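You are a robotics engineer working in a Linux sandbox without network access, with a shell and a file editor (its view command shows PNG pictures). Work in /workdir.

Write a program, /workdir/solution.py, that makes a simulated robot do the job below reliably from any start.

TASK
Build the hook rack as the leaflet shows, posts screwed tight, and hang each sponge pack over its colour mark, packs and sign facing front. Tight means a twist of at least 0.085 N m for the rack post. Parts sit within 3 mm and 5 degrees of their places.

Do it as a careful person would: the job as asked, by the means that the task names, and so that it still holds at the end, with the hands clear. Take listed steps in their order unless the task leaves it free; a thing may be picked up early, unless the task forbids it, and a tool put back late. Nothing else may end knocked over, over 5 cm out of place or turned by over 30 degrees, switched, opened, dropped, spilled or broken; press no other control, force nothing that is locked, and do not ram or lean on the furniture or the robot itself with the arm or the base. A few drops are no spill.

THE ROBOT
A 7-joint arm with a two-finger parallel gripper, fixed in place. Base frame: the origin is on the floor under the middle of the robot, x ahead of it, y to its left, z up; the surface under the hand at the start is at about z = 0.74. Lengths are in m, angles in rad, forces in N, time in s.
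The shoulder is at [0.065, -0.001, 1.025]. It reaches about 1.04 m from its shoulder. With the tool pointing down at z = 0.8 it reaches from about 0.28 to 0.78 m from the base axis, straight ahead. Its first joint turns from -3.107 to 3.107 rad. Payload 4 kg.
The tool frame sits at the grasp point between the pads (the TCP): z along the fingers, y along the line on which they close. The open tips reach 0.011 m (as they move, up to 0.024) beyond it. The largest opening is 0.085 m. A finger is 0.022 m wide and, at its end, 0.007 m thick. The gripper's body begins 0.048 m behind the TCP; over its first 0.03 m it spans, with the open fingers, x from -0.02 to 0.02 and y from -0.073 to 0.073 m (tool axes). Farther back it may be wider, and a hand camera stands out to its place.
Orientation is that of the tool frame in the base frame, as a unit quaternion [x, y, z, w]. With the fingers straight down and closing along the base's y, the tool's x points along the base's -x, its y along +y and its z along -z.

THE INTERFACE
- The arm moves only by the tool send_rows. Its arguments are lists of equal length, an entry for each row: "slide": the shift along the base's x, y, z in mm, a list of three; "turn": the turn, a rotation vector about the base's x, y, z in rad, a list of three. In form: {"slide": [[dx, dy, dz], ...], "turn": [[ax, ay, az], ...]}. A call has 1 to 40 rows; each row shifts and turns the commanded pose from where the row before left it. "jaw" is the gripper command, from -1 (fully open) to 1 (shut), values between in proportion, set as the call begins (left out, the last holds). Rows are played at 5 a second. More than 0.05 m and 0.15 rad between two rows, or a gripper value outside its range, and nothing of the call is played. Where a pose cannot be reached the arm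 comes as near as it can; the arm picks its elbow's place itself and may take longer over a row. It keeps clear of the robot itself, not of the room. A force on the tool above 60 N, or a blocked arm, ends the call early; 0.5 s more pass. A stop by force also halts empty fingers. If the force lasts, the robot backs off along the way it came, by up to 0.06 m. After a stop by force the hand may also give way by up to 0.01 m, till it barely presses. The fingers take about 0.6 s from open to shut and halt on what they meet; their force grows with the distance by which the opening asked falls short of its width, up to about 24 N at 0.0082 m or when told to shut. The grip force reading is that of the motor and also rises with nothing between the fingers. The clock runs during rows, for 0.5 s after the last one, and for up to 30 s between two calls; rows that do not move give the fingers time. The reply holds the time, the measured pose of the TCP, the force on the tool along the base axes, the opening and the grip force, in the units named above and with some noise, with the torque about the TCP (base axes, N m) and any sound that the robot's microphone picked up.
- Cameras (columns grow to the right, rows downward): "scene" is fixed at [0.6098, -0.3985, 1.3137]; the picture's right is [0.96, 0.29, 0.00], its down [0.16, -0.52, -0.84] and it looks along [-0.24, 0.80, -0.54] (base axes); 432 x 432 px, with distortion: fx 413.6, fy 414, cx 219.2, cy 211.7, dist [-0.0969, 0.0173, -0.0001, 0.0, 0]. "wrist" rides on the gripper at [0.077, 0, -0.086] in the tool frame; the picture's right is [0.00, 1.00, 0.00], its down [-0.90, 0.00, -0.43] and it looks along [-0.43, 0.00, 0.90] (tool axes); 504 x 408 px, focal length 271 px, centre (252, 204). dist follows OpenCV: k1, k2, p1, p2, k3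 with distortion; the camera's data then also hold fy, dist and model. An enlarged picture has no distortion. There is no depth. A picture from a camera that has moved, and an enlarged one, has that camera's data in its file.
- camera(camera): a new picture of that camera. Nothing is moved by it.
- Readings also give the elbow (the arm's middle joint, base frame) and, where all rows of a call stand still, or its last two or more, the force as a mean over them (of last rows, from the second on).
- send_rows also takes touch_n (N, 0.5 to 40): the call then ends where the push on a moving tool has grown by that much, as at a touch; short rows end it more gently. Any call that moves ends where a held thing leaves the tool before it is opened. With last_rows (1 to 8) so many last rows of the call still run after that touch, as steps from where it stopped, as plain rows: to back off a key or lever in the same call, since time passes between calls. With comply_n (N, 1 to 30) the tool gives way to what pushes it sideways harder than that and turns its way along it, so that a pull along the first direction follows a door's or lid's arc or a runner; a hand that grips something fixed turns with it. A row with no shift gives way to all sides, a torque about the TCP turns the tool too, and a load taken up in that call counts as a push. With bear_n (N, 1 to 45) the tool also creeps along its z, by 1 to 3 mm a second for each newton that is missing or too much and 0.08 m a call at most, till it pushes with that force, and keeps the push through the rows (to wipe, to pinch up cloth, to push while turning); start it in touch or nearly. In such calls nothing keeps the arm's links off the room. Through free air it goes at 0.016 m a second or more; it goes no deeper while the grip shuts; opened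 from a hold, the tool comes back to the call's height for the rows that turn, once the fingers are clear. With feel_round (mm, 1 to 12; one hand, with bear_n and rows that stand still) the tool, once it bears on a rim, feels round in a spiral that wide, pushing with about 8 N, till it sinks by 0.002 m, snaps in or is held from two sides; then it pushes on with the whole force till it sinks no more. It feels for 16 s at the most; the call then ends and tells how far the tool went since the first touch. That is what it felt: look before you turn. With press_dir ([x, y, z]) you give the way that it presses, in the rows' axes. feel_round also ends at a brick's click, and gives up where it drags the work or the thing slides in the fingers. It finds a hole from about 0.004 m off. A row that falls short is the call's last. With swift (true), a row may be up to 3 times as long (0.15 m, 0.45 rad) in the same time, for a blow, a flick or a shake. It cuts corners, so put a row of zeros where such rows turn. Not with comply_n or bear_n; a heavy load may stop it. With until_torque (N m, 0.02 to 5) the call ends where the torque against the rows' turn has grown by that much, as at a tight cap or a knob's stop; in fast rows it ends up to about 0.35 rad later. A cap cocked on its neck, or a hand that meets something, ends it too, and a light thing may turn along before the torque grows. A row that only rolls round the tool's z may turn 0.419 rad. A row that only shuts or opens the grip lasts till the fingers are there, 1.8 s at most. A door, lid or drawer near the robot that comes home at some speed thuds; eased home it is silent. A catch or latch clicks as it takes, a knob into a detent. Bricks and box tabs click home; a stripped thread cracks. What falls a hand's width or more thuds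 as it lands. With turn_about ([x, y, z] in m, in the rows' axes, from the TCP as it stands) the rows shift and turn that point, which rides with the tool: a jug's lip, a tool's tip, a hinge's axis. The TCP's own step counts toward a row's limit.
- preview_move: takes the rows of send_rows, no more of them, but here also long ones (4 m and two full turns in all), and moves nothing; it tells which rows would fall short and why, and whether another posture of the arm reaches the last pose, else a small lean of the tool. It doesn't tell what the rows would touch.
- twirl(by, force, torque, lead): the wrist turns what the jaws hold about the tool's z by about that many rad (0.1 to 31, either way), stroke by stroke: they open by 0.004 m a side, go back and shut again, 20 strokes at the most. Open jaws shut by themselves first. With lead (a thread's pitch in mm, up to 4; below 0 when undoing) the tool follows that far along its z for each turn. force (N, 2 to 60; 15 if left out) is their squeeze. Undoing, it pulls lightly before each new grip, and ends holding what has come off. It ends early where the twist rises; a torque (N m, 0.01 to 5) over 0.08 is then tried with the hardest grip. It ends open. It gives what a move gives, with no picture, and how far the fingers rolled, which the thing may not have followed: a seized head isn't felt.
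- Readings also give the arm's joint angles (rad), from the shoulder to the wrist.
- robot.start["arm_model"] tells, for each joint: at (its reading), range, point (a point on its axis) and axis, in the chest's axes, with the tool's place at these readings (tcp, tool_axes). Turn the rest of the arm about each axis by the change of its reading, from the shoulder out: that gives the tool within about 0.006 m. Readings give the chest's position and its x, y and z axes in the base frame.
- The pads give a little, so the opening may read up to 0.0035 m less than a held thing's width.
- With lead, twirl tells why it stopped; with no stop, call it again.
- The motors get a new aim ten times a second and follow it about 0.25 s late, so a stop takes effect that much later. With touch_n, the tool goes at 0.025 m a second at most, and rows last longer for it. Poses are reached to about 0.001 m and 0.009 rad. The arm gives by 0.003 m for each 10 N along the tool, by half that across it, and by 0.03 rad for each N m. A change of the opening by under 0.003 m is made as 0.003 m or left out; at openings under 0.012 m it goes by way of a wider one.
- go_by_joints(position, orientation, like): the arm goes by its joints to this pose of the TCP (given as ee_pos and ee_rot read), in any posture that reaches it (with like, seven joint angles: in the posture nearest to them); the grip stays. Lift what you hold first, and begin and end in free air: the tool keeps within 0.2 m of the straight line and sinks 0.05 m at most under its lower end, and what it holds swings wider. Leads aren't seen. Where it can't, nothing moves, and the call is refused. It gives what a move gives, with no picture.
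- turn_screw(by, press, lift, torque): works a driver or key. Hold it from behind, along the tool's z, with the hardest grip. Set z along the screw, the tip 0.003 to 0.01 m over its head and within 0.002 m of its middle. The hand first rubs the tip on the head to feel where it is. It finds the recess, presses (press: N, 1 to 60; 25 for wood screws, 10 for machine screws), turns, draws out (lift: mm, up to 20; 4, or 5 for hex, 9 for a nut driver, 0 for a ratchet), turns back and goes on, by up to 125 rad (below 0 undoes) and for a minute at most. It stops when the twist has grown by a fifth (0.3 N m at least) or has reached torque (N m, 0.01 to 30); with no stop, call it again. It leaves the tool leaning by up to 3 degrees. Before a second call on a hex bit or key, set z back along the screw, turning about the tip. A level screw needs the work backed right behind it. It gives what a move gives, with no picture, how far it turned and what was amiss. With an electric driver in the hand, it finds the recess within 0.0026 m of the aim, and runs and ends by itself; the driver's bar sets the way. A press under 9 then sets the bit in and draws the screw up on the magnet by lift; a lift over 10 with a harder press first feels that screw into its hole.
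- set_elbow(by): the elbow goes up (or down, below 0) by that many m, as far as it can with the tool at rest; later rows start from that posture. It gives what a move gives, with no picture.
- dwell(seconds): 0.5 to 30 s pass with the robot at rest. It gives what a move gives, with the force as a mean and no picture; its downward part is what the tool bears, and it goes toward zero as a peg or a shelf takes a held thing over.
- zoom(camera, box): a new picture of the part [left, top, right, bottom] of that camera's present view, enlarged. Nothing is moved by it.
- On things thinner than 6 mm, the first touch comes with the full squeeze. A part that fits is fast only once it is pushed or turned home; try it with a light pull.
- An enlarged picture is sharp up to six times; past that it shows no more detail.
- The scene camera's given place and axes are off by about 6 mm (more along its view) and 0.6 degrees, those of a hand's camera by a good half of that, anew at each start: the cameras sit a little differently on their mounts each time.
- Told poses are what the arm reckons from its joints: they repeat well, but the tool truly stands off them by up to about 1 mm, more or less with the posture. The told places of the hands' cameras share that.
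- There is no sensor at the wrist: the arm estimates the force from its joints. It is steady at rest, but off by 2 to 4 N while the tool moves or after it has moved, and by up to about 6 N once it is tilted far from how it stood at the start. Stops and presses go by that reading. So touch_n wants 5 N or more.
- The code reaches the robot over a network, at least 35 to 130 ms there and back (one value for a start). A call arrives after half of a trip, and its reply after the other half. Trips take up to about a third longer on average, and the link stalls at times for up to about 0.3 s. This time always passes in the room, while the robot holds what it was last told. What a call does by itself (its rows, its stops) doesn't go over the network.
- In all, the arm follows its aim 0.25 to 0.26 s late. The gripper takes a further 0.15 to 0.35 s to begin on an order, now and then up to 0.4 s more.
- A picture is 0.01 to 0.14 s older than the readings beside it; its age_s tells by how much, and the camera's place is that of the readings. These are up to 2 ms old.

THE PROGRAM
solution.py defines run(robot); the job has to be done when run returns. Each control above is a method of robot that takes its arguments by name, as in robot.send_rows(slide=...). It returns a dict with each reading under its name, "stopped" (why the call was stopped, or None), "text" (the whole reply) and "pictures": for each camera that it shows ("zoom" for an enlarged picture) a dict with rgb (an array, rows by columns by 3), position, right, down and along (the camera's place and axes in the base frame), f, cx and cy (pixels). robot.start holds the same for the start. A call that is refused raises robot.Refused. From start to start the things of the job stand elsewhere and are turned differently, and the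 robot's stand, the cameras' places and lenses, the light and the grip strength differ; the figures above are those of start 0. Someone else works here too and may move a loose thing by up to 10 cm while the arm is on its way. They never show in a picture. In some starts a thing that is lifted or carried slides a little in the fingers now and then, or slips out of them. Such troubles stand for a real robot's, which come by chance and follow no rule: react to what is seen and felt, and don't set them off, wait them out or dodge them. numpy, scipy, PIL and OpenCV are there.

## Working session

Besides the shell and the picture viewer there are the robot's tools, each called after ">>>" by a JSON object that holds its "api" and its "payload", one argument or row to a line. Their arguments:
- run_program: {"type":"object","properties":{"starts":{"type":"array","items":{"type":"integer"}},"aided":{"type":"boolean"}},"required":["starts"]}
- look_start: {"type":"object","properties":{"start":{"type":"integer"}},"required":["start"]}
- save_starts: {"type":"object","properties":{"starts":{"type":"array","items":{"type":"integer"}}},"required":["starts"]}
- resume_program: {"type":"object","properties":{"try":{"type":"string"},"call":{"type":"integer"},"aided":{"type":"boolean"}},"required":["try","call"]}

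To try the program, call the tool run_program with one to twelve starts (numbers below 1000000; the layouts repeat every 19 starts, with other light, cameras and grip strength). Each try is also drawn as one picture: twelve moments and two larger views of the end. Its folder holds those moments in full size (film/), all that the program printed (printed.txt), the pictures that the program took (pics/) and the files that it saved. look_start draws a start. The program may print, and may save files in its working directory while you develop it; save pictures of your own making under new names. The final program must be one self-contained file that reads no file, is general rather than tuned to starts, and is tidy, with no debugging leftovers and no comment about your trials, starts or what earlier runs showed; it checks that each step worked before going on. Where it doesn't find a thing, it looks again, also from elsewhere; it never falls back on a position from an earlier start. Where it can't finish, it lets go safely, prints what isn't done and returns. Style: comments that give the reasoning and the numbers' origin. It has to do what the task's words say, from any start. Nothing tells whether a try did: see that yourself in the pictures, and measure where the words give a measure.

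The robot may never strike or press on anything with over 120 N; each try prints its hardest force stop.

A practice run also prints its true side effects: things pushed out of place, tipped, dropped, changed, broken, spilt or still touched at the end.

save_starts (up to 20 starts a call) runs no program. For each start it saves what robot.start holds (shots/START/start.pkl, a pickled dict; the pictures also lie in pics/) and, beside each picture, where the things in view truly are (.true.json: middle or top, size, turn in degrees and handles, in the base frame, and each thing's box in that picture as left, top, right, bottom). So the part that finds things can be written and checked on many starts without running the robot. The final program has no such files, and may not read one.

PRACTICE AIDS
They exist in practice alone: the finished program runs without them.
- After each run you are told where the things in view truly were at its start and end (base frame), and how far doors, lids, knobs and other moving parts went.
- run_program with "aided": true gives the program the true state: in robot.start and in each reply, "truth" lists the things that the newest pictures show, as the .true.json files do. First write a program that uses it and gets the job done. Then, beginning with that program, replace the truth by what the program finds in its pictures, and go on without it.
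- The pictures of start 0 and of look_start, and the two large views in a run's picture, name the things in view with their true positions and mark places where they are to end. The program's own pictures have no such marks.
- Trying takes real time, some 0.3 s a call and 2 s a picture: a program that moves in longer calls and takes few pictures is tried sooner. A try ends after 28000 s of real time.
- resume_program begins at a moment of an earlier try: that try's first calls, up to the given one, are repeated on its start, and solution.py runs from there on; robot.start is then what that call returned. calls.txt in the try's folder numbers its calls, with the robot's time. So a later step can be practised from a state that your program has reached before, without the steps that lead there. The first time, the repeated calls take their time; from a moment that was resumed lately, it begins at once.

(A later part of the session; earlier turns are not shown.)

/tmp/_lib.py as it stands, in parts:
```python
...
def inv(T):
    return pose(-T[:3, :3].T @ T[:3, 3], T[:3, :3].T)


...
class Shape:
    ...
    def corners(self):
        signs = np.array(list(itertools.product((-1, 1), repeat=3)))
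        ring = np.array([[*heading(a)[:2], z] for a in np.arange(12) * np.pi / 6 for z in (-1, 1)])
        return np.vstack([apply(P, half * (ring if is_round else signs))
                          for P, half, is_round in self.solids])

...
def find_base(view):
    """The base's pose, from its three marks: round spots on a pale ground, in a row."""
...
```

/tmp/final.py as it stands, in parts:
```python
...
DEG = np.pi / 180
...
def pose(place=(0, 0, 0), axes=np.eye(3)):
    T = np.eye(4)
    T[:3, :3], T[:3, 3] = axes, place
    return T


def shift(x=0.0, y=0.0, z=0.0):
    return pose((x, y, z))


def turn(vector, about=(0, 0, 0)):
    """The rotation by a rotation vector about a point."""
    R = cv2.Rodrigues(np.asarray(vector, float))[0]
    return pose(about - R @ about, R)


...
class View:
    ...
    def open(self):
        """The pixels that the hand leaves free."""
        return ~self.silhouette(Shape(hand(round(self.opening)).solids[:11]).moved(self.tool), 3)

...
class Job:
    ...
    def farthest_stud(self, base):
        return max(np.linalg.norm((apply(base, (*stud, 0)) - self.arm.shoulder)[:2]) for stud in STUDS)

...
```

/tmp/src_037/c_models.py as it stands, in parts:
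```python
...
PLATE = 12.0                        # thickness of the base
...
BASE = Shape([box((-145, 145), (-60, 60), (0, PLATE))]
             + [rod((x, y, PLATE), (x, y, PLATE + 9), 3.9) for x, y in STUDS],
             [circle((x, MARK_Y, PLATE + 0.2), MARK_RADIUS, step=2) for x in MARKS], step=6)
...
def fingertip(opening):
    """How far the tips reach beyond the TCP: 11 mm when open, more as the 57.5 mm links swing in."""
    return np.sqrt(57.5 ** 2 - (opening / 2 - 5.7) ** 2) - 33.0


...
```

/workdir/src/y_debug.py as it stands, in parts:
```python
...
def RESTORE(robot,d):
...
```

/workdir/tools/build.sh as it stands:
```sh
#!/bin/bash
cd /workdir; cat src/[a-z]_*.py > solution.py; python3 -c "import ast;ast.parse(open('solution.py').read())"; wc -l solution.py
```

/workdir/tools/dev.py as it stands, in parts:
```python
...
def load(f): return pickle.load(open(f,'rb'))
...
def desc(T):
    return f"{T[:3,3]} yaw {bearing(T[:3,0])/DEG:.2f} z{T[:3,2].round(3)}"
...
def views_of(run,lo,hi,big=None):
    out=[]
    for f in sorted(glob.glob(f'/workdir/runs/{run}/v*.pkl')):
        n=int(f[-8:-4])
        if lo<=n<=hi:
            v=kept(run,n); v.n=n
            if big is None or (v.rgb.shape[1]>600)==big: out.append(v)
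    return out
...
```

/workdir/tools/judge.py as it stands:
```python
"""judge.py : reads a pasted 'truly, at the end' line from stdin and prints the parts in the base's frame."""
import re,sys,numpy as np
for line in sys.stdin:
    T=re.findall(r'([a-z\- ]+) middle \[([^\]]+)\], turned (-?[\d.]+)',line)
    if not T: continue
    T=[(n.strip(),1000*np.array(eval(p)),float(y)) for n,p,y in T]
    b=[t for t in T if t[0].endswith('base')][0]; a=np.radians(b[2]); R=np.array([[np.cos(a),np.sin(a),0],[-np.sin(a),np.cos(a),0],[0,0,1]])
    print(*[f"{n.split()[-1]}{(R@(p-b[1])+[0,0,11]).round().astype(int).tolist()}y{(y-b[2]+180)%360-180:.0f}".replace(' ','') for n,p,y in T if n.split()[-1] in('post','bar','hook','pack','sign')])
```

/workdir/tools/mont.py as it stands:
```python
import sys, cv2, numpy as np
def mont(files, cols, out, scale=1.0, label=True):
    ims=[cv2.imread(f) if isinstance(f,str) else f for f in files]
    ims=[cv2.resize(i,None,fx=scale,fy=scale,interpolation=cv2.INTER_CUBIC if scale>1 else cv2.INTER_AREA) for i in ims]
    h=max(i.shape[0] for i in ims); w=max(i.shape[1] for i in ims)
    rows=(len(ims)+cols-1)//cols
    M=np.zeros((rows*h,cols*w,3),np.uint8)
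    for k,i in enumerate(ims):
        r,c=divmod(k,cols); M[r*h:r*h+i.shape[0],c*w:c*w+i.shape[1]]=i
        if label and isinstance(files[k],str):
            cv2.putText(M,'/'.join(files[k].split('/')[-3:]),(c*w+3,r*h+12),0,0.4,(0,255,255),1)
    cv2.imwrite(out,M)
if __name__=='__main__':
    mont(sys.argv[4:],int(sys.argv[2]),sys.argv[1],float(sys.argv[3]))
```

```bash
cd /workdir && python3 tools/judge.py <<'E'
hook rack base middle [0.512, 0.354, 0.751], turned -51.0 degrees; notched bar middle [0.538, 0.376, 0.881], turned -51.0 degrees; saddle hook middle [0.471, 0.412, 0.877], turned -51.0 degrees; saddle hook middle [0.56, 0.304, 0.877], turned -51.0 degrees; saddle hook middle [0.516, 0.358, 0.877], turned -51.0 degrees; pink sponge pack middle [0.468, 0.409, 0.838], turned -50.0 degrees; orange sponge pack middle [0.513, 0.355, 0.838], turned -50.0 degrees; purple sponge pack middle [0.556, 0.301, 0.838], turned -51.0 degrees; hook rack sign middle [0.538, 0.376, 0.916], turned -51.0 degrees; rack post middle [0.618, 0.28, 0.831], turned 125.0 degrees; rack post middle [0.459, 0.473, 0.831], turned 104.0 degrees
hook rack base middle [0.518, 0.343, 0.751], turned -52.0 degrees; notched bar middle [0.546, 0.364, 0.881], turned -52.0 degrees; saddle hook middle [0.566, 0.29, 0.877], turned -52.0 degrees; saddle hook middle [0.48, 0.4, 0.877], turned -52.0 degrees; saddle hook middle [0.522, 0.346, 0.877], turned -52.0 degrees; pink sponge pack middle [0.476, 0.397, 0.838], turned -52.0 degrees; orange sponge pack middle [0.519, 0.344, 0.838], turned -52.0 degrees; purple sponge pack middle [0.562, 0.287, 0.838], turned -53.0 degrees; hook rack sign middle [0.546, 0.364, 0.916], turned -52.0 degrees; rack post middle [0.623, 0.265, 0.831], turned -81.0 degrees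; rack post middle [0.469, 0.463, 0.831], turned -178.0 degrees
hook rack base middle [0.581, 0.335, 0.751], turned -55.0 degrees; notched bar middle [0.61, 0.355, 0.881], turned 125.0 degrees; saddle hook middle [0.626, 0.281, 0.877], turned -55.0 degrees; saddle hook middle [0.586, 0.338, 0.877], turned -55.0 degrees; saddle hook middle [0.546, 0.396, 0.877], turned -55.0 degrees; pink sponge pack middle [0.542, 0.393, 0.838], turned -55.0 degrees; orange sponge pack middle [0.582, 0.335, 0.838], turned -56.0 degrees; purple sponge pack middle [0.623, 0.278, 0.838], turned -55.0 degrees; hook rack sign middle [0.61, 0.355, 0.916], turned -55.0 degrees; rack post middle [0.682, 0.253, 0.831], turned 137.0 degrees; rack post middle [0.539, 0.458, 0.831], turned -17.0 degrees
hook rack base middle [0.513, 0.345, 0.751], turned -39.0 degrees; notched bar middle [0.534, 0.372, 0.881], turned -39.0 degrees; saddle hook middle [0.516, 0.35, 0.877], turned -39.0 degrees; saddle hook middle [0.462, 0.392, 0.877], turned -39.0 degrees; saddle hook middle [0.571, 0.305, 0.877], turned -39.0 degrees; pink sponge pack middle [0.459, 0.389, 0.838], turned -38.0 degrees; orange sponge pack middle [0.512, 0.345, 0.838], turned -39.0 degrees; purple sponge pack middle [0.568, 0.301, 0.838], turned -38.0 degrees; hook rack sign middle [0.535, 0.372, 0.916], turned -38.0 degrees; rack post middle [0.437, 0.45, 0.831], turned 103.0 degrees; rack post middle [0.633, 0.294, 0.831], turned 179.0 degrees
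hook rack base middle [0.507, 0.474, 0.751], turned 159.0 degrees; notched bar middle [0.495, 0.442, 0.881], turned -21.0 degrees; saddle hook middle [0.506, 0.469, 0.877], turned 159.0 degrees; saddle hook middle [0.571, 0.443, 0.877], turned 159.0 degrees; saddle hook middle [0.441, 0.494, 0.877], turned 159.0 degrees; pink sponge pack middle [0.573, 0.448, 0.838], turned 159.0 degrees; orange sponge pack middle [0.508, 0.474, 0.838], turned 158.0 degrees; purple sponge pack middle [0.443, 0.498, 0.838], turned 159.0 degrees; hook rack sign middle [0.495, 0.442, 0.916], turned 159.0 degrees; rack post middle [0.611, 0.396, 0.831], turned 170.0 degrees; rack post middle [0.378, 0.486, 0.831], turned -169.0 degrees
hook rack base middle [0.493, 0.395, 0.751], turned -35.0 degrees; notched bar middle [0.513, 0.424, 0.881], turned 145.0 degrees; saddle hook middle [0.553, 0.36, 0.877], turned -35.0 degrees; saddle hook middle [0.497, 0.4, 0.877], turned -35.0 degrees; saddle hook middle [0.44, 0.44, 0.877], turned -35.0 degrees; pink sponge pack middle [0.437, 0.436, 0.838], turned -35.0 degrees; orange sponge pack middle [0.494, 0.396, 0.838], turned -34.0 degrees; purple sponge pack middle [0.551, 0.356, 0.838], turned -35.0 degrees; hook rack sign middle [0.513, 0.424, 0.916], turned -35.0 degrees; rack post middle [0.411, 0.496, 0.831], turned -21.0 degrees; rack post middle [0.616, 0.352, 0.831], turned -81.0 degrees
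E
sed -n 55,115p runs/048_start128/calls.txt | tr '\n' ';'; ls runs/048_start128/pics | head -100 | tr '\n' ' '; grep -l "base is still" runs/*/log.txt
```

```text
bar[-1,34,141]y0 hook[-71,5,137]y0 hook[69,6,137]y0 hook[-1,6,137]y0 pack[-70,0,98]y1 pack[0,1,98]y1 pack[69,1,98]y0 sign[-1,34,176]y0 post[124,36,91]y176 post[-126,34,91]y155
bar[1,35,141]y0 hook[71,5,137]y0 hook[-68,5,137]y0 hook[0,5,137]y0 pack[-68,0,98]y0 pack[0,1,98]y0 pack[71,0,98]y-1 sign[1,35,176]y0 post[126,35,91]y-29 post[-125,35,91]y-126
bar[0,35,141]y-180 hook[70,6,137]y0 hook[0,6,137]y0 hook[-70,6,137]y0 pack[-70,1,98]y0 pack[1,1,98]y-1 pack[71,2,98]y0 sign[0,35,176]y0 post[125,36,91]y-168 post[-125,36,91]y38
bar[-1,34,141]y0 hook[-1,6,137]y0 hook[-69,4,137]y0 hook[70,5,137]y0 pack[-70,0,98]y1 pack[-1,-1,98]y0 pack[70,0,98]y1 sign[0,35,176]y1 post[-125,34,91]y142 post[125,36,91]y-142
bar[0,34,141]y-180 hook[-1,5,137]y0 hook[-71,6,137]y0 hook[69,5,137]y0 pack[-71,1,98]y0 pack[-1,0,98]y-1 pack[68,1,98]y0 sign[0,34,176]y0 post[-125,36,91]y11 post[125,35,91]y32
bar[0,35,141]y-180 hook[69,6,137]y0 hook[0,6,137]y0 hook[-69,6,137]y0 pack[-69,1,98]y0 pack[0,1,98]y1 pack[70,1,98]y0 sign[0,35,176]y0 post[-125,36,91]y14 post[125,35,91]y-46
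55 70.6 s zoom;56 70.8 s zoom;57 70.9 s zoom;58 71.0 s zoom;59 88.8 s send_rows;60 93.5 s send_rows;61 97.0 s send_rows;62 104.0 s send_rows;63 106.1 s send_rows;64 107.3 s send_rows;65 110.2 s send_rows;66 113.4 s send_rows;67 114.6 s send_rows;68 114.8 s camera;69 117.8 s send_rows;70 118.0 s camera;71 120.9 s send_rows;72 121.0 s zoom;73 121.1 s zoom;74 121.3 s zoom;75 121.4 s zoom;76 124.9 s send_rows;77 125.0 s zoom;78 125.1 s zoom;79 125.3 s zoom;80 125.4 s zoom;81 128.8 s send_rows;82 129.0 s zoom;83 129.1 s zoom;84 129.2 s zoom;85 129.4 s zoom;86 132.2 s send_rows;87 132.4 s zoom;88 132.5 s zoom;89 132.6 s zoom;90 132.8 s zoom;91 136.1 s send_rows;92 137.0 s set_elbow;93 137.1 s zoom;94 137.2 s zoom;95 137.3 s zoom;96 137.5 s zoom;97 140.8 s send_rows;98 142.1 s set_elbow;99 142.2 s zoom;100 142.3 s zoom;101 142.4 s zoom;102 142.6 s zoom;103 147.8 s send_rows;104 147.9 s camera;105 148.0 s zoom;106 150.7 s send_rows;107 150.8 s camera;108 151.0 s zoom;109 154.8 s send_rows;110 154.9 s zoom;111 157.7 s send_rows;112 157.8 s zoom;113 162.1 s send_rows;114 166.9 s send_rows;115 167.1 s zoom;000_scene.json 000_scene.png 000_wrist.json 000_wrist.png 006_wrist.json 006_wrist.png 009_wrist.json 009_wrist.png 011_wrist.json 011_wrist.png 014_wrist.json 014_wrist.png 015_zoom.json 015_zoom.png 018_wrist.json 018_wrist.png 019_zoom.json 019_zoom.png 021_wrist.json 021_wrist.png 022_zoom.json 022_zoom.png 025_wrist.json 025_wrist.png 026_zoom.json 026_zoom.png 028_wrist.json 028_wrist.png 030_zoom.json 030_zoom.png 032_wrist.json 032_wrist.png 033_zoom.json 033_zoom.png 034_zoom.json 034_zoom.png 037_zoom.json 037_zoom.png 038_zoom.json 038_zoom.png 039_zoom.json 039_zoom.png 040_zoom.json 040_zoom.png 042_zoom.json 042_zoom.png 043_zoom.json 043_zoom.png 044_zoom.json 044_zoom.png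 045_zoom.json 045_zoom.png 048_zoom.json 048_zoom.png 049_zoom.json 049_zoom.png 050_zoom.json 050_zoom.png 051_zoom.json 051_zoom.png 053_zoom.json 053_zoom.png 054_zoom.json 054_zoom.png 055_zoom.json 055_zoom.png 056_zoom.json 056_zoom.png 059_zoom.json 059_zoom.png 060_zoom.json 060_zoom.png 061_zoom.json 061_zoom.png 062_zoom.json 062_zoom.png 064_zoom.json 064_zoom.png 065_zoom.json 065_zoom.png 066_zoom.json 066_zoom.png 067_zoom.json 067_zoom.png 081_wrist.json 081_wrist.png 084_wrist.json 084_wrist.png 086_zoom.json 086_zoom.png 087_zoom.json 087_zoom.png 088_zoom.json 088_zoom.png 089_zoom.json 089_zoom.png 092_zoom.json 092_zoom.png 093_zoom.json 093_zoom.png runs/037_start109/log.txt
runs/046_start204/log.txt
```

View /workdir/runs/048_start128/film.png

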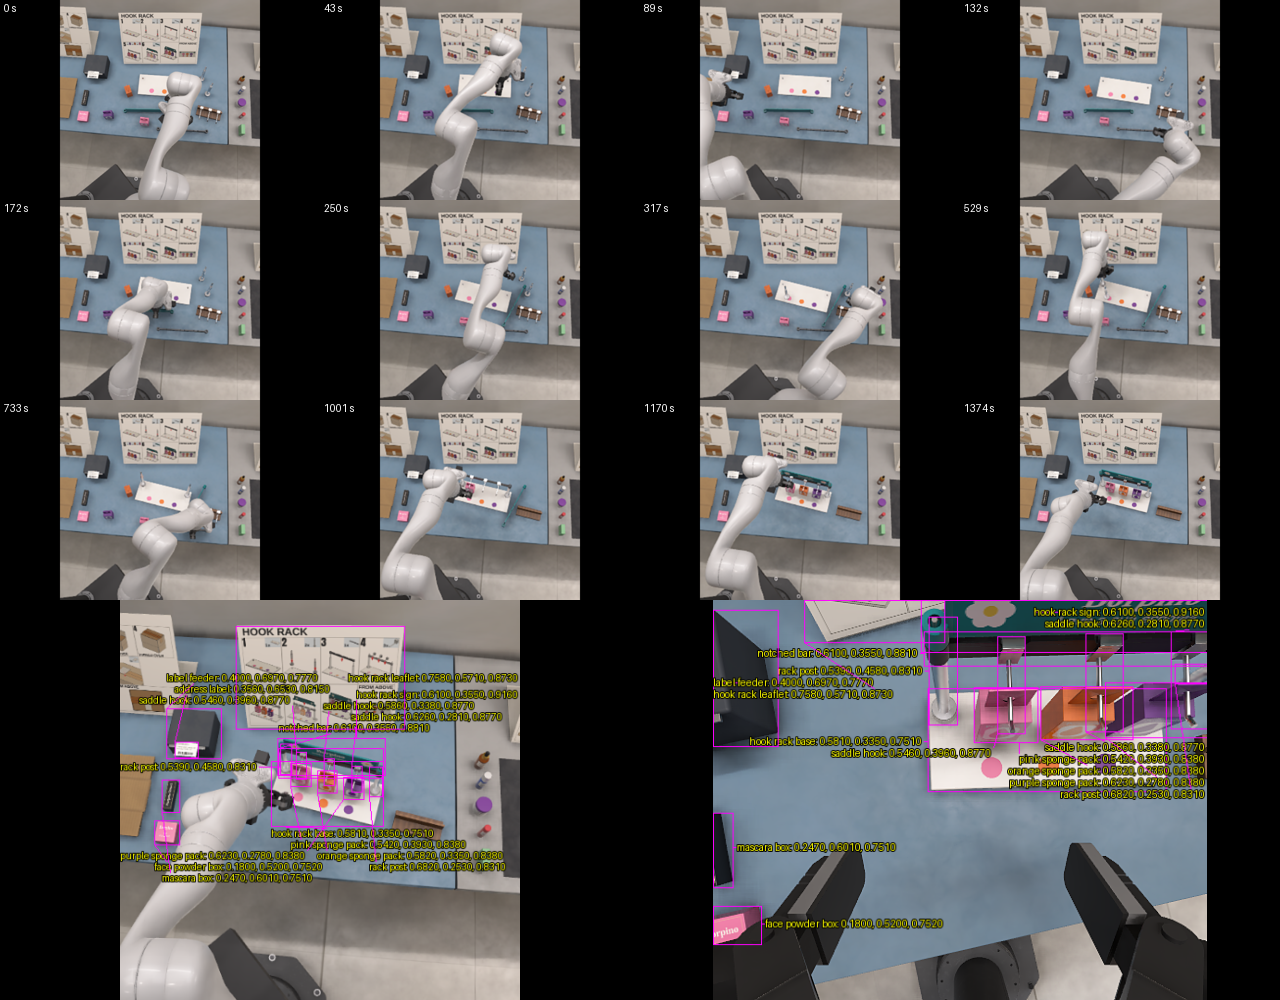

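```bash
cd /workdir && for d in runs/047_* runs/048_*; do echo $d; cut -c1-90 $d/printed.txt; done; cat tools/dev.py | head -40; cat > /tmp/a.py <<'E'
exec(open('/workdir/tools/dev.py').read())
job=RESTORE(None,load('/workdir/runs/046_start204/snap0_1.pkl'))
print(job.arm.shoulder, job.arm.upper, job.arm.fore, job.arm.wrist, desc(job.scene.base), job.farthest_stud(job.scene.base))
B=pose((625.6,375.6,739.5))@turn(Z*-44.2*DEG)
print(job.farthest_stud(B))
far=1
for way in (38,42,46,49):
  for yaw in (-8,-10,-12,-14,-16):
    G=B@turn(Z*yaw*DEG/2)@shift(y=-way)@turn(Z*yaw*DEG/2)
    print(way,yaw,round(job.farthest_stud(G),1),np.linalg.norm((G-B)[:3,3]).round(1))
E
bash tools/build.sh; python3 /tmp/a.py; python3 tools/final.py
```

```text
runs/047_start120
Setback: the arm stopped: stopped in row 16: the held thing left the tool; the commanded p
The rack is built, and every part was seen in its place.
runs/047_start121
The rack is built, and every part was seen in its place.
runs/047_start122
The rack is built, and every part was seen in its place.
runs/047_start123
Setback: the arm stopped: stopped in row 7: the held thing left the tool; the commanded po
The rack is built, and every part was seen in its place.
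runs/047_start124
The rack is built, and every part was seen in its place.
runs/047_start125
The rack is built, and every part was seen in its place.
runs/048_start126
Setback: the arm stopped: stopped in row 13: the held thing left the tool; the commanded p
Setback: the arm stopped: stopped in row 23: the held thing left the tool; the commanded p
The rack is built, and every part was seen in its place.
runs/048_start127
Setback: the arm stopped: stopped in row 8: the held thing left the tool; the commanded po
Setback: the arm stopped: stopped in row 9: the held thing left the tool; the commanded po
Setback: the arm stopped: stopped in row 8: the held thing left the tool; the commanded po
The rack is built, and every part was seen in its place.
runs/048_start128
Setback: the arm stopped: stopped in row 4: the held thing left the tool; the commanded po
Setback: the arm stopped: stopped in row 22: the held thing left the tool; the commanded p
Setback: no longer in place: left pack
The rack is built, and every part was seen in its place.
runs/048_start129
The rack is built, and every part was seen in its place.
runs/048_start130
Setback: the arm stopped: stopped in row 6: the held thing left the tool; the commanded po
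The rack is built, and every part was seen in its place.
runs/048_start131
The rack is built, and every part was seen in its place.
import sys,os,glob,pickle,json,time
sys.path.insert(0,'/workdir/tools')
_src=''.join(open(f).read() for f in sorted(glob.glob('/workdir/src/[a-y]_*.py')))
open('/tmp/_lib.py','w').write(_src)
exec(compile(_src,'/tmp/_lib.py','exec'))
from mont import mont
np.set_printoptions(precision=2,suppress=True,linewidth=170)
def load(f): return pickle.load(open(f,'rb'))
def draw(view,items,scale=1,others=None,im=None):
    im=np.ascontiguousarray(view.rgb[:,:,::-1].astype(np.uint8)) if im is None else im
    im=cv2.resize(im,None,fx=scale,fy=scale,interpolation=cv2.INTER_CUBIC)
    for it in items:
        e=view.edges(it[0],it[1],others)
        for q in view.project(apply(it[1],e[:,:3]))[0]:
            cv2.circle(im,tuple(int(round(((c+.5)*scale-.5)*16)) for c in q),12,it[2] if len(it)>2 else (0,0,255),-1,cv2.LINE_AA,4)
    return im
def desc(T):
    return f"{T[:3,3]} yaw {bearing(T[:3,0])/DEG:.2f} z{T[:3,2].round(3)}"
def dataset(s,run='006'):
    d=load(f'/workdir/runs/{run}_start{s}/data.pkl')
    V={}
    for v in d['views']:
        w=View(v['pic'],tool=v['tool'],opening=v['opening']); V.setdefault(v['tag'],[]).append(w)
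    tr={}
    for t in d['start']['truth']+[t for v in d['views'] for t in (v['truth'] or [])]: tr[(t['name'],tuple(t['centre']))]=t
    return V,list(tr.values())
STARTS=(14,0,1,3,5,6,16,17,18)
def kept(run,n):
    d=load(f'/workdir/runs/{run}/v{n:04d}.pkl'); p=dict(d['pic'],rgb=cv2.imdecode(d['jpg'],1))
    return View(p,d['mount'],d['tool'],d['opening'])
def views_of(run,lo,hi,big=None):
    out=[]
    for f in sorted(glob.glob(f'/workdir/runs/{run}/v*.pkl')):
        n=int(f[-8:-4])
        if lo<=n<=hi:
            v=kept(run,n); v.n=n
            if big is None or (v.rgb.shape[1]>600)==big: out.append(v)
    return out
def crop(v,p,r=70,size=400,items=()):
    q=v.project(np.array(p,float))[0].round().astype(int); k=size/(2*r)
2506 solution.py
[  60.     0.  1024.9] 420.82551015830774 314.44657733866336 309.50008077543373 [579.52 335.35 738.53] yaw -55.88 z[ 0. -0.  1.] 667.7924246985275
748.4565793767191
38 -8 697.2 38.0
38 -10 693.0 38.0
38 -12 688.8 38.0
38 -14 690.6 38.0
38 -16 694.6 38.0
42 -8 693.4 42.0
42 -10 689.2 42.0
42 -12 685.0 42.0
42 -14 686.6 42.0
42 -16 690.6 42.0
46 -8 689.6 46.0
46 -10 685.4 46.0
46 -12 681.2 46.0
46 -14 682.6 46.0
46 -16 686.7 46.0
49 -8 686.8 49.0
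49 -10 682.6 49.0
49 -12 678.3 49.0
49 -14 679.6 49.0
49 -16 683.7 49.0
LEFT 370 def open(self):
UNUSED local explain bare
UNDEFINED build trouble
2374 lines
```

```bash
cd /workdir && cat > /tmp/a.py <<'E'
exec(open('/workdir/tools/dev.py').read())
job=RESTORE(None,load('/workdir/runs/046_start204/snap0_1.pkl'))
B0=pose((625.6,375.6,739.5))@turn(Z*-44.2*DEG)
for run,lo,hi in (('046_start204',65,76),('046_start204',133,146),('037_start109',60,80)):
  for v in views_of(run,lo,hi,False):
    B=find_base(v)
    if B is not None: print(run,v.n,desc(B),(inv(B0)@B)[:3,3],job.farthest_stud(B))
print(BASE.corners.min(0),BASE.corners.max(0),PLATE,fingertip(70))
E
python3 /tmp/a.py; cat src/c_models.py; sed -n 55,80p runs/046_start204/calls.txt | tr '\n' ';'; for f in runs/*/log.txt; do n=$(echo $f | sed 's/.*start\([0-9]*\).*/\1/'); if [ $((n%19)) = 14 ]; then echo $f; fi; done
```

```text
046_start204 73 [596.07 348.42 737.9 ] yaw -52.25 z[ 0. -0.  1.] [ -2.22 -40.07  -1.6 ] 695.2599473332357
046_start204 75 [596.37 347.72 736.96] yaw -52.21 z[-0.  0.  1.] [ -1.52 -40.36  -2.54] 695.3572010972755
046_start204 143 [579.39 335.99 737.8 ] yaw -55.83 z[0. 0. 1.] [ -5.52 -60.61  -1.7 ] 668.0031362510665
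046_start204 145 [579.82 334.73 737.1 ] yaw -55.81 z[0. 0. 1.] [ -4.33 -61.21  -2.4 ] 667.9647659429967
037_start109 79 [607.45 357.27 738.39] yaw -49.03 z[ 0. -0.  1.] [ -0.24 -25.8   -1.11] 715.4190286160444
[-145.  -60.    0.] [145.  60.  21.] 12.0 16.474842091713647

# ---------------------------------------------------------------- the parts and the hand
# Sizes were measured in rectified close-ups. Each part's frame has z up and y to the back, as
# the part sits in the finished rack, and its origin in the middle of the face that it rests on.

PLATE = 12.0                        # thickness of the base
STUDS = ((-125, 35), (125, 35))     # M8, 10 mm high
MARKS = (-70, 0, 70)                # x of the colour marks, and of the notches above them
MARK_Y, MARK_RADIUS = -35, 12.9
SHOULDER, POST_HEIGHT = 120.0, 157.0
BAR_HEIGHT, NOTCH_FLOOR = 18.0, 15.0
RING_HEIGHT, BORE = 18.0, 4.65      # the rings at the ends of bar and sign, and their inner radius
ROD_Z, BEND_Y, HOOK_TIP = -13.9, -54.3, (0, -63.1, -8.1)
RAIL = 40.0                         # height of the rail on which the hooks wait in their holder
HOLE_Z = 74.0                       # the 10 mm hole in a pack's tab


def rings():
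    solids = [rod((x, 0, 0), (x, 0, RING_HEIGHT), 8.7) for x, _ in STUDS]
    return solids, [circle((x, 0, z), BORE, step=1) for x, _ in STUDS for z in (0, RING_HEIGHT)]


def bar_shape():
    solids, drawn = rings()
    solids.append(box((-117, 117), (-3, 3), (0, NOTCH_FLOOR)))
    limits = [-117, *[x + side * 11.7 for x in MARKS for side in (-1, 1)], 117]
    solids += [box(xs, (-3, 3), (NOTCH_FLOOR, BAR_HEIGHT)) for xs in zip(limits[::2], limits[1::2])]
    drawn += [line((x + side * 8.6, -3, NOTCH_FLOOR), (x + side * 8.6, 3, NOTCH_FLOOR), step=1)
              for x in MARKS for side in (-1, 1)]
    return Shape(solids, drawn, step=3)


BASE = Shape([box((-145, 145), (-60, 60), (0, PLATE))]
             + [rod((x, y, PLATE), (x, y, PLATE + 9), 3.9) for x, y in STUDS],
             [circle((x, MARK_Y, PLATE + 0.2), MARK_RADIUS, step=2) for x in MARKS], step=6)
POST = Shape([rod((0, 0, 0), (0, 0, 14), 15), rod((0, 0, 14), (0, 0, SHOULDER), 7),
              rod((0, 0, SHOULDER), (0, 0, 153), 4), rod((0, 0, 153), (0, 0, POST_HEIGHT), 2.5)])
BAR = bar_shape()
# From close above, a ring's top shows its bore and both edges of its chamfer. The box only makes it a shape.
RIMS = Shape([box((-1, 1), (-1, 1), (8, 10))],
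             [circle((x, 0, RING_HEIGHT - below), radius, step=step) for x, _ in STUDS
              for below, radius, step in ((0, BORE, 0.6), (0, 8.1, 1.5), (0.8, 8.9, 1.5))])
SIGN = Shape(rings()[0] + [box((-117.7, 117.7), (-2, 2), (4, 51.8))], rings()[1], step=4)
HOOK = Shape([box((-8, 8), (-6.3, 6.3), (0, 3)), box((-8, 8), (-6.3, -3.3), (-19, 0)),
              box((-8, 8), (3.3, 6.3), (-19, 0)), rod((0, -6.3, ROD_Z), (0, BEND_Y, ROD_Z), 1.75),
              rod((0, BEND_Y, ROD_Z), HOOK_TIP, 1.75)], step=1.5)
# A pack is 44 x 30 mm, but its rounded edges show 0.4 mm further in.
PACK = Shape([box((-21.6, 21.6), (-14.6, 14.6), (0, 59.7)), box((-17.7, 17.7), (-0.75, 0.75), (59.7, 90))],
             [circle((0, y, HOLE_Z), 5, Y, step=1.2) for y in (-0.75, 0.75)])
HOLDER = Shape([box((-65, 65), (-35, 20), (0, 12)), box((-65, 65), (-3, 3), (12, RAIL))], step=4)
LEAFLET = Shape([rod((0, 0, 0), (0, 192, 265), (210, 1))], step=6)
LEAFLET_FOOT = Shape([rod((0, 0, 0), (0, 58, 80), (210, 1))], step=6)  # what pictures of the table show of it


def fingertip(opening):
    """How far the tips reach beyond the TCP: 11 mm when open, more as the 57.5 mm links swing in."""
    return np.sqrt(57.5 ** 2 - (opening / 2 - 5.7) ** 2) - 33.0


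def pads(opening):
    tip = fingertip(opening)
    return [box((-11, 11), (side * opening / 2, side * (opening / 2 + 7)), (tip - 37.5, tip))
            for side in (-1, 1)]


@lru_cache(None)
def hand(opening):
    """The gripper, its cameras and the wrist in the tool frame, sized from scene pictures."""
    tip, y = fingertip(opening), opening / 2
    solids = pads(opening)
    for s in (-1, 1):
        solids += [box((-7, 7), (s * y, s * (y + 13)), (tip - 37.5, tip - 8)),
                   rod((0, s * (y + 8), tip - 40), (0, s * (y + 25), tip - 52), (14, 7)),
                   rod((0, s * (y + 7.5), tip - 45), (0, s * 13, -77), (20, 6.5)),
                   rod((0, s * (y + 25), tip - 52), (0, s * (54 + y / 4), -68 - y / 2), (14, 8))]
    return Shape(solids + [box((-20, 20), (-38, 38), (-80, -48)),
                           box((-20, 20), (-60, 60), (-98, -70)),
                           rod((0, 0, -90), (0, 0, -200), 39),
                           rod((0, 0, -200), (0, 0, -360), 46),
                           box((-56, -30), (-16, 16), (-120, -82)),
                           box((35, 98), (-18, 18), (-125, -82)),
                           box((35, 75), (-46, 46), (-165, -138))])

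55 80.3 s send_rows;56 80.4 s zoom;57 80.5 s zoom;58 80.6 s zoom;59 80.7 s zoom;60 83.9 s send_rows;61 84.0 s zoom;62 84.1 s zoom;63 84.2 s zoom;64 84.3 s zoom;65 104.2 s send_rows;66 108.9 s send_rows;67 112.3 s send_rows;68 119.1 s send_rows;69 120.7 s send_rows;70 122.7 s send_rows;71 126.3 s send_rows;72 127.5 s send_rows;73 127.5 s camera;74 130.6 s send_rows;75 130.7 s camera;76 133.6 s send_rows;77 133.7 s zoom;78 133.8 s zoom;79 133.8 s zoom;80 133.9 s zoom;runs/006_start14/log.txt
runs/014_start14/log.txt
runs/015_start14/log.txt
runs/028_start14/log.txt
runs/037_start109/log.txt
runs/045_start223/log.txt
runs/046_start204/log.txt
```

```bash
cd /workdir && sed -n 1,14p runs/037_start109/log.txt | cut -c1-200; echo; sed -n 1,12p runs/045_start223/log.txt | cut -c1-200; grep TRUE runs/045_start223/log.txt; python3 - <<'E'
exec(open('/workdir/tools/dev.py').read())
for r in ('045_start223','028_start14','037_start109'):
    f=sorted(glob.glob(f'/workdir/runs/{r}/snap*.pkl'))[0]
    job=RESTORE(None,load(f)); print(r,desc(job.scene.base),job.farthest_stud(job.scene.base),np.linalg.norm(job.scene.base[:2,3]-[625.6,375.6]))
E
grep -il "undo\|loosen\|break" runs/*/log.txt runs/*/printed.txt | head; grep -h "twirl" runs/04*/log.txt | grep -c "twist at the wrist rose"; grep -h "twirl" runs/04*/log.txt | grep "stopped" | grep -v "twist at the wrist rose" | head;  grep -hi "crack" runs/*/log.txt | head -3; ls *.md notes* 2>/dev/null
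```

```text
[15] elbow 1.2 [-0.742, 0.279, 1.285, 1.716, -0.424, 0.995, 0.396] [-0.833, 0.229, 1.127, 1.714, -0.333, 0.963, 0.312] [-0.1 -0.2  0. ]
[18] elbow 2.1 [-1.812, -0.508, -1.587, 1.669, -0.759, 1.169, 0.696] [-2.138, -0.222, -2.269, 1.674, -0.295, 0.953, 0.311] [ 0.1 -0.2  0.1]
[19] flipped [-2.138, -0.222, -2.269, 1.674, -0.295, 0.953, 0.311]
[40] mount [ 3.53 -2.39  1.89] [ 3.81  0.89 -0.38] [626.2 375.2 740.3] yaw -44.3 z[ 0. -0.  1.] 0.8559767249554538
[70] stock sign464,320,766:0.76 bar534,127,749:0.74 pack290,434,785:0.71 pack450,471,785:0.70 pack411,285,785:0.68 post773,189,819:0.68 post810,274,819:0.66 holder705,106,760:0.61 hook688,94,771:0.56 
[81] rack [-0.52  0.04 -0.69] -0.03 0.84 -0.0
[103] elbow 0.9 [-0.119, 0.148, -0.787, 1.813, 0.152, 0.965, -0.143] [-0.119, 0.148, -0.787, 1.813, 0.152, 0.965, -0.143] [-0.1  0.   0. ]
[109] elbow 1.3 [0.705, 0.379, -0.789, 1.62, 0.607, 1.084, -1.094] [0.81, 0.342, -0.625, 1.623, 0.525, 1.047, -1.028] [-0.3  0.   0.1]
[113] stock sign464,320,766:0.77 bar534,127,749:0.72 pack290,434,785:0.70 pack450,471,785:0.70 pack411,285,785:0.72 post773,188,819:0.67 post811,274,819:0.67 holder706,106,760:0.72 hook688,94,771:0.59
[113] TROUBLE the base is still too far away ['fetch_base']
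[120] close sign [464.6 319.4 740.7] yaw 139.0 z[-0.  0.  1.] 0.74 [ 0.28 -0.34  0.64]
[120] plan sign False 0.27 (4, 20, array([ 0.,  0., -1.]), array([529.98,   0.  ,   0.79,  -1.31]), array([685.66,   0.  ,   1.24,   0.04]))
[123] hover 15 [464.5 319.5 740.7] yaw 139.0 z[0. 0. 1.] 0.72
[125] hover 0 [464.4 319.8 740.7] yaw 139.0 z[0. 0. 1.] 0.69

[21] elbow 1.7 [-0.099, 1.044, -0.756, 0.789, 0.028, 1.485, 1.618] [0.014, 0.972, -0.354, 0.794, -0.309, 1.511, 1.773] [-0.1  0.1  0.1]
[31] elbow 1.5 [1.258, 1.0, 0.733, 0.824, 0.012, 1.487, -1.618] [1.164, 0.958, 0.438, 0.817, 0.251, 1.503, -1.735] [0.1 0.  0.3]
[34] mount [-0.01 -3.47  4.4 ] [-3.44 -0.84  0.93] [626.  374.7 740.3] yaw -44.2 z[ 0. -0.  1.] 0.8442771874564119
[64] stock sign464,319,766:0.78 bar533,126,749:0.73 pack289,433,785:0.74 pack450,471,785:0.73 pack411,284,785:0.71 post773,188,820:0.71 post810,274,820:0.65 holder705,105,760:0.61 hook688,93,771:0.57 
[70] stopped [652.1 386.2 784.9] [ 0.4 -0.8 -0.8] 70.4 stopped in row 4: the held thing left the tool; the commanded pose is now the measured one None
[70] TROUBLE the arm stopped: stopped in row 4: the held thing left the tool; the commanded pose is now the measured one ['fetch_base', 'move', 'play']
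[76] rack [-0.33 -0.04 -0.55] -0.03 0.85 -0.0
[93] elbow 1.3 [-0.668, 0.347, -0.744, 1.642, 0.065, 0.941, 0.536] [-0.517, 0.304, -0.52, 1.644, -0.056, 0.944, 0.639] [-0.3 -0.3  0.9]
[104] elbow 1.5 [0.74, 0.344, -0.721, 1.639, 0.553, 1.054, -1.065] [0.885, 0.304, -0.511, 1.644, 0.459, 1.018, -0.986] [-0.1 -0.1  0.1]
[108] stock sign464,319,766:0.78 bar534,126,749:0.74 pack289,433,785:0.72 pack450,470,785:0.72 pack411,284,785:0.76 post773,188,820:0.66 post810,274,819:0.66 holder705,105,760:0.72 hook687,94,771:0.59
[114] close sign [464.3 318.9 739.8] yaw 139.0 z[0. 0. 1.] 0.74 [ 0.31 -0.07 -0.74]
[114] plan sign False 0.27 (4, 20, array([ 0.,  0., -1.]), array([529.7 ,   0.  ,   0.79,  -1.3 ]), array([685.63,   0.  ,   1.24,   0.05]))
[571] TRUE bar[0,34,141]y-180t0 hook[69,5,137]y0t4 hook[-69,6,137]y0t4 hook[0,6,137]y0t4 pack[-69,1,98]y0t1 pack[0,2,98]y0t1 pack[70,0,98]y0t1 sign[0,34,176]y0t0 post[-124,36,91]y-152t0 post[125,34,91]y-106t0
045_start223 [580.63 334.08 739.33] yaw -55.48 z[-0.  0.  1.] 669.040845345916 61.209771274821684
028_start14 [594.65 345.93 739.25] yaw -51.80 z[-0. -0.  1.] 694.1226668298905 42.87636092294637
037_start109 [581.84 335.02 739.25] yaw -55.55 z[ 0. -0.  1.] 670.4118180266217 59.68421127934986
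24
```

```bash
cd /workdir && cmp solution.py tools/final_v3.py && cat > solution.py <<'E'
import numpy as np
def run(robot):
    def yaw():
        T=robot.camera(camera='wrist').get('truth') or []
        p=np.array(robot.start['ee_pos'])
        T=[t for t in T if t['name']=='rack post']
        t=min(T,key=lambda t:np.linalg.norm(np.array(t['centre'])[:2]-p[:2]))
        return t['yaw'],t['centre'][2]
    def step(a,**k):
        r=robot.send_rows(slide=[[0,0,0]]*6,turn=[[0,0,a/2]]*2+[[0,0,0]]*4,**k)
        return r
    f=open('log.txt','w')
    print(robot.start['text'][-200:],file=f)
    r=step(0,jaw=1); print('shut',r['grip_width'],r['torque'],yaw(),file=f)
    tot=0
    for a in [-0.012]*5+[0.012]*22:
        r=step(a); tot+=a
        print(round(tot,3),r['torque'],yaw(),r.get('sound'),file=f)
E
```

```text
(no output)
```

>>> {"api": "resume_program", "payload": {
  "try": "047_start121",
  "call": 111,
  "aided": true
}}

```text
start 121: the program ran to its end; ended at 456 s after 56 calls; force stops 0; side effects: hr post1 is still touched; picture: runs/049_start121/film.png
truly, at the start (base frame, m): hook rack base middle [0.464, 0.445, 0.751], turned -41.0 degrees; notched bar middle [0.364, 0.364, 0.749], turned -31.0 degrees; saddle hook middle [0.366, 0.153, 0.771], turned -47.0 degrees; saddle hook middle [0.396, 0.12, 0.771], turned -47.0 degrees; saddle hook middle [0.426, 0.087, 0.771], turned -47.0 degrees; pink sponge pack middle [0.169, 0.4, 0.785], turned -47.0 degrees; orange sponge pack middle [0.342, 0.603, 0.785], turned 34.0 degrees; purple sponge pack middle [0.196, 0.449, 0.785], turned 156.0 degrees; hook rack sign middle [0.332, 0.297, 0.766], turned -45.0 degrees; rack post middle [0.638, 0.287, 0.818], turned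 135.0 degrees; rack post middle [0.558, 0.246, 0.818], turned 125.0 degrees; hook holder middle [0.412, 0.135, 0.76], turned -47.0 degrees; address label middle [0.179, 0.688, 0.815], turned -45.0 degrees; hook rack leaflet middle [0.657, 0.57, 0.873], turned -46.0 degrees; face powder box middle [0.004, 0.555, 0.752], turned -45.0 degrees; mascara box middle [0.071, 0.636, 0.751], turned -45.0 degrees
truly, at the end (base frame, m): hook rack base middle [0.464, 0.445, 0.751], turned -42.0 degrees; notched bar middle [0.364, 0.364, 0.749], turned -31.0 degrees; saddle hook middle [0.396, 0.12, 0.771], turned -47.0 degrees; saddle hook middle [0.426, 0.087, 0.771], turned -47.0 degrees; pink sponge pack middle [0.169, 0.4, 0.785], turned -47.0 degrees; orange sponge pack middle [0.342, 0.603, 0.785], turned 34.0 degrees; purple sponge pack middle [0.196, 0.449, 0.785], turned 156.0 degrees; hook rack sign middle [0.332, 0.297, 0.766], turned -45.0 degrees; rack post middle [0.394, 0.554, 0.831], turned 169.0 degrees; rack post middle [0.581, 0.389, 0.831], turned 139.0 degrees; hook rack leaflet middle [0.657, 0.57, 0.873], turned -46.0 degrees; serum bottle middle [0.786, 0.157, 0.784], turned -45.0 degrees; hook holder middle [0.412, 0.135, 0.76], turned -47.0 degrees; roll-on perfume middle [0.742, 0.113, 0.78], turned -45.0 degrees; face cream jar middle [0.694, 0.065, 0.762], turned -45.0 degrees; lip balm middle [0.643, 0.014, 0.773], turned -45.0 degrees
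truly, parts that move: brown carton back top flap turns from 90 (shut) to 0 (open) degrees: 0 at the start, 0 to 0 on the way, 0 at the end; brown carton back bottom flap turns from 90 (shut) to 0 (open) degrees: 0 at the start, 0 to 0 on the way, 0 at the end
```

```bash
cd /workdir && cat runs/049_start121/log.txt; cp solution.py tools/twist_test.py; cp tools/final_v3.py solution.py
```

```text
2669]
chest position: [0.0, 0.0001, 1.025]
chest axes: [[1.0, 0.0, 0.0], [0.0, 1.0, 0.0], [0.0, 0.0, 1.0]]
fingers rolled: 9.442
strokes: 6
stopped: the twist at the wrist rose to the torque asked for
shut 0.014 [0.02, -0.31, 0.08] (135.0, 0.831)
-0.012 [0.03, -0.29, 0.23] (135.0, 0.831) None
-0.024 [-0.03, -0.3, 0.24] (135.0, 0.831) None
-0.036 [0.0, -0.29, 0.26] (135.0, 0.831) None
-0.048 [-0.02, -0.27, 0.18] (135.0, 0.831) None
-0.06 [0.01, -0.28, 0.19] (135.0, 0.831) None
-0.048 [-0.02, -0.33, -0.05] (135.0, 0.831) None
-0.036 [0.07, -0.38, -0.04] (135.0, 0.831) None
-0.024 [0.12, -0.4, -0.04] (135.0, 0.831) None
-0.012 [0.11, -0.35, -0.06] (135.0, 0.831) None
-0.0 [0.05, -0.39, -0.05] (135.0, 0.831) None
0.012 [0.02, -0.41, -0.04] (135.0, 0.831) None
0.024 [0.01, -0.35, -0.04] (135.0, 0.831) None
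0.036 [-0.03, -0.3, -0.06] (135.0, 0.831) None
0.048 [-0.04, -0.34, -0.08] (135.0, 0.831) None
0.06 [-0.08, -0.32, -0.08] (135.0, 0.831) None
0.072 [-0.02, -0.3, -0.08] (135.0, 0.831) None
0.084 [-0.04, -0.3, -0.09] (135.0, 0.831) None
0.096 [-0.04, -0.32, -0.08] (135.0, 0.831) None
0.108 [-0.04, -0.28, -0.1] (135.0, 0.831) None
0.12 [-0.07, -0.28, -0.12] (135.0, 0.831) None
0.132 [-0.08, -0.3, -0.08] (136.0, 0.831) None
0.144 [-0.14, -0.29, -0.11] (136.0, 0.831) None
0.156 [-0.16, -0.28, -0.08] (137.0, 0.831) None
0.168 [-0.15, -0.25, -0.04] (137.0, 0.831) None
0.18 [-0.06, -0.32, -0.08] (138.0, 0.831) None
0.192 [-0.06, -0.33, -0.09] (138.0, 0.831) None
0.204 [-0.07, -0.3, -0.08] (139.0, 0.831) None
```

```bash
cd /workdir && cat > solution.py <<'E'
import numpy as np
def run(robot):
    def yaw():
        T=robot.camera(camera='wrist').get('truth') or []
        p=np.array(robot.start['ee_pos'])
        b=[t['yaw'] for t in T if t['name']=='hook rack base']
        T=[t for t in T if t['name']=='rack post']
        t=min(T,key=lambda t:np.linalg.norm(np.array(t['centre'])[:2]-p[:2]))
        return t['yaw'],b
    def step(a,**k):
        return robot.send_rows(slide=[[0,0,0]]*7,turn=[[0,0,a/2]]*2+[[0,0,0]]*5,**k)
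    def go(a): robot.send_rows(slide=[[0,0,0]]*12,turn=[[0,0,a/10]]*10+[[0,0,0]]*2)
    f=open('log.txt','w')
    N,S=16,0.025
    go(0.05); go(-0.05)
    free=[step(-S)['torque'][2] for i in range(N)]
    back=[step(S)['torque'][2] for i in range(2*N)]
    go(-N*S)
    r=step(0,jaw=1); print('shut',r['grip_width'],r['torque'],yaw(),file=f)
    for i in range(N):
        r=step(-S); print(round(-S*(i+1),3),free[i],r['torque'][2],round(r['torque'][2]-free[i],2),yaw(),r.get('sound'),file=f)
    for i in range(2*N-8):
        r=step(S); print(round(-S*(N-i-1),3),back[i],r['torque'][2],round(r['torque'][2]-back[i],2),yaw(),r.get('sound'),file=f)
E
```

```text
(no output)
```

>>> {"api": "resume_program", "payload": {
  "try": "047_start121",
  "call": 111,
  "aided": true
}}

```text
start 121: the program ran to its end; ended at 592 s after 133 calls; force stops 0; side effects: hr post1 is still touched; picture: runs/050_start121/film.png
truly, at the start (base frame, m): hook rack base middle [0.464, 0.445, 0.751], turned -41.0 degrees; notched bar middle [0.364, 0.364, 0.749], turned -31.0 degrees; saddle hook middle [0.366, 0.153, 0.771], turned -47.0 degrees; saddle hook middle [0.396, 0.12, 0.771], turned -47.0 degrees; saddle hook middle [0.426, 0.087, 0.771], turned -47.0 degrees; pink sponge pack middle [0.169, 0.4, 0.785], turned -47.0 degrees; orange sponge pack middle [0.342, 0.603, 0.785], turned 34.0 degrees; purple sponge pack middle [0.196, 0.449, 0.785], turned 156.0 degrees; hook rack sign middle [0.332, 0.297, 0.766], turned -45.0 degrees; rack post middle [0.638, 0.287, 0.818], turned 135.0 degrees; rack post middle [0.558, 0.246, 0.818], turned 125.0 degrees; hook holder middle [0.412, 0.135, 0.76], turned -47.0 degrees; address label middle [0.179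, 0.688, 0.815], turned -45.0 degrees; hook rack leaflet middle [0.657, 0.57, 0.873], turned -46.0 degrees; face powder box middle [0.004, 0.555, 0.752], turned -45.0 degrees; mascara box middle [0.071, 0.636, 0.751], turned -45.0 degrees
truly, at the end (base frame, m): hook rack base middle [0.464, 0.445, 0.751], turned -42.0 degrees; notched bar middle [0.364, 0.364, 0.749], turned -31.0 degrees; saddle hook middle [0.396, 0.12, 0.771], turned -47.0 degrees; saddle hook middle [0.426, 0.087, 0.771], turned -47.0 degrees; pink sponge pack middle [0.169, 0.4, 0.785], turned -47.0 degrees; orange sponge pack middle [0.342, 0.603, 0.785], turned 34.0 degrees; purple sponge pack middle [0.196, 0.449, 0.785], turned 156.0 degrees; hook rack sign middle [0.332, 0.297, 0.766], turned -45.0 degrees; rack post middle [0.394, 0.554, 0.831], turned 169.0 degrees; rack post middle [0.581, 0.389, 0.831], turned 162.0 degrees; hook rack leaflet middle [0.657, 0.57, 0.873], turned -46.0 degrees; serum bottle middle [0.786, 0.157, 0.784], turned -45.0 degrees; hook holder middle [0.412, 0.135, 0.76], turned -47.0 degrees; roll-on perfume middle [0.742, 0.113, 0.78], turned -45.0 degrees; face cream jar middle [0.694, 0.065, 0.762], turned -45.0 degrees; lip balm middle [0.643, 0.014, 0.773], turned -45.0 degrees
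```

```bash
cd /workdir && cat runs/050_start121/log.txt; cp solution.py tools/twist_test.py; cp tools/final_v3.py solution.py
```

```text
shut 0.014 [0.29, -0.32, 0.24] (135.0, [-42.0])
-0.025 0.16 0.36 0.2 (135.0, [-42.0]) None
-0.05 0.18 0.41 0.23 (135.0, [-42.0]) None
-0.075 0.16 0.39 0.23 (135.0, [-42.0]) None
-0.1 0.09 0.34 0.25 (135.0, [-42.0]) None
-0.125 0.15 0.34 0.19 (135.0, [-42.0]) None
-0.15 0.13 0.34 0.21 (135.0, [-42.0]) None
-0.175 0.13 0.29 0.16 (135.0, [-42.0]) None
-0.2 0.15 0.26 0.11 (135.0, [-42.0]) None
-0.225 0.2 0.31 0.11 (135.0, [-42.0]) None
-0.25 0.18 0.33 0.15 (135.0, [-42.0]) None
-0.275 0.22 0.36 0.14 (135.0, [-42.0]) None
-0.3 0.24 0.36 0.12 (135.0, [-42.0]) None
-0.325 0.27 0.38 0.11 (135.0, [-42.0]) None
-0.35 0.31 0.37 0.06 (135.0, [-42.0]) None
-0.375 0.24 0.45 0.21 (135.0, [-42.0]) None
-0.4 0.2 0.47 0.27 (135.0, [-42.0]) None
-0.375 0.19 0.25 0.06 (135.0, [-42.0]) None
-0.35 0.25 0.24 -0.01 (135.0, [-42.0]) None
-0.325 0.23 0.2 -0.03 (135.0, [-42.0]) None
-0.3 0.26 0.25 -0.01 (135.0, [-42.0]) None
-0.275 0.24 0.27 0.03 (136.0, [-42.0]) None
-0.25 0.19 0.19 0.0 (137.0, [-42.0]) None
-0.225 0.19 0.16 -0.03 (138.0, [-42.0]) None
-0.2 0.14 0.18 0.04 (139.0, [-42.0]) None
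-0.175 0.14 0.16 0.02 (141.0, [-42.0]) None
-0.15 0.11 0.13 0.02 (142.0, [-42.0]) None
-0.125 0.11 0.09 -0.02 (144.0, [-42.0]) None
-0.1 0.08 0.13 0.05 (145.0, [-42.0]) None
-0.075 0.06 0.11 0.05 (147.0, [-42.0]) None
-0.05 0.19 0.03 -0.16 (148.0, [-42.0]) None
-0.025 0.14 0.04 -0.1 (149.0, [-42.0]) None
-0.0 0.17 0.01 -0.16 (151.0, [-42.0]) None
0.025 0.15 0.12 -0.03 (152.0, [-42.0]) None
0.05 0.02 0.01 -0.01 (154.0, [-42.0]) None
0.075 0.07 0.06 -0.01 (155.0, [-42.0]) None
0.1 0.22 0.12 -0.1 (156.0, [-42.0]) None
0.125 0.18 0.12 -0.06 (158.0, [-42.0]) None
0.15 0.17 0.09 -0.08 (159.0, [-42.0]) None
0.175 0.17 0.09 -0.08 (161.0, [-42.0]) None
0.2 0.19 0.13 -0.06 (162.0, [-42.0]) None
```

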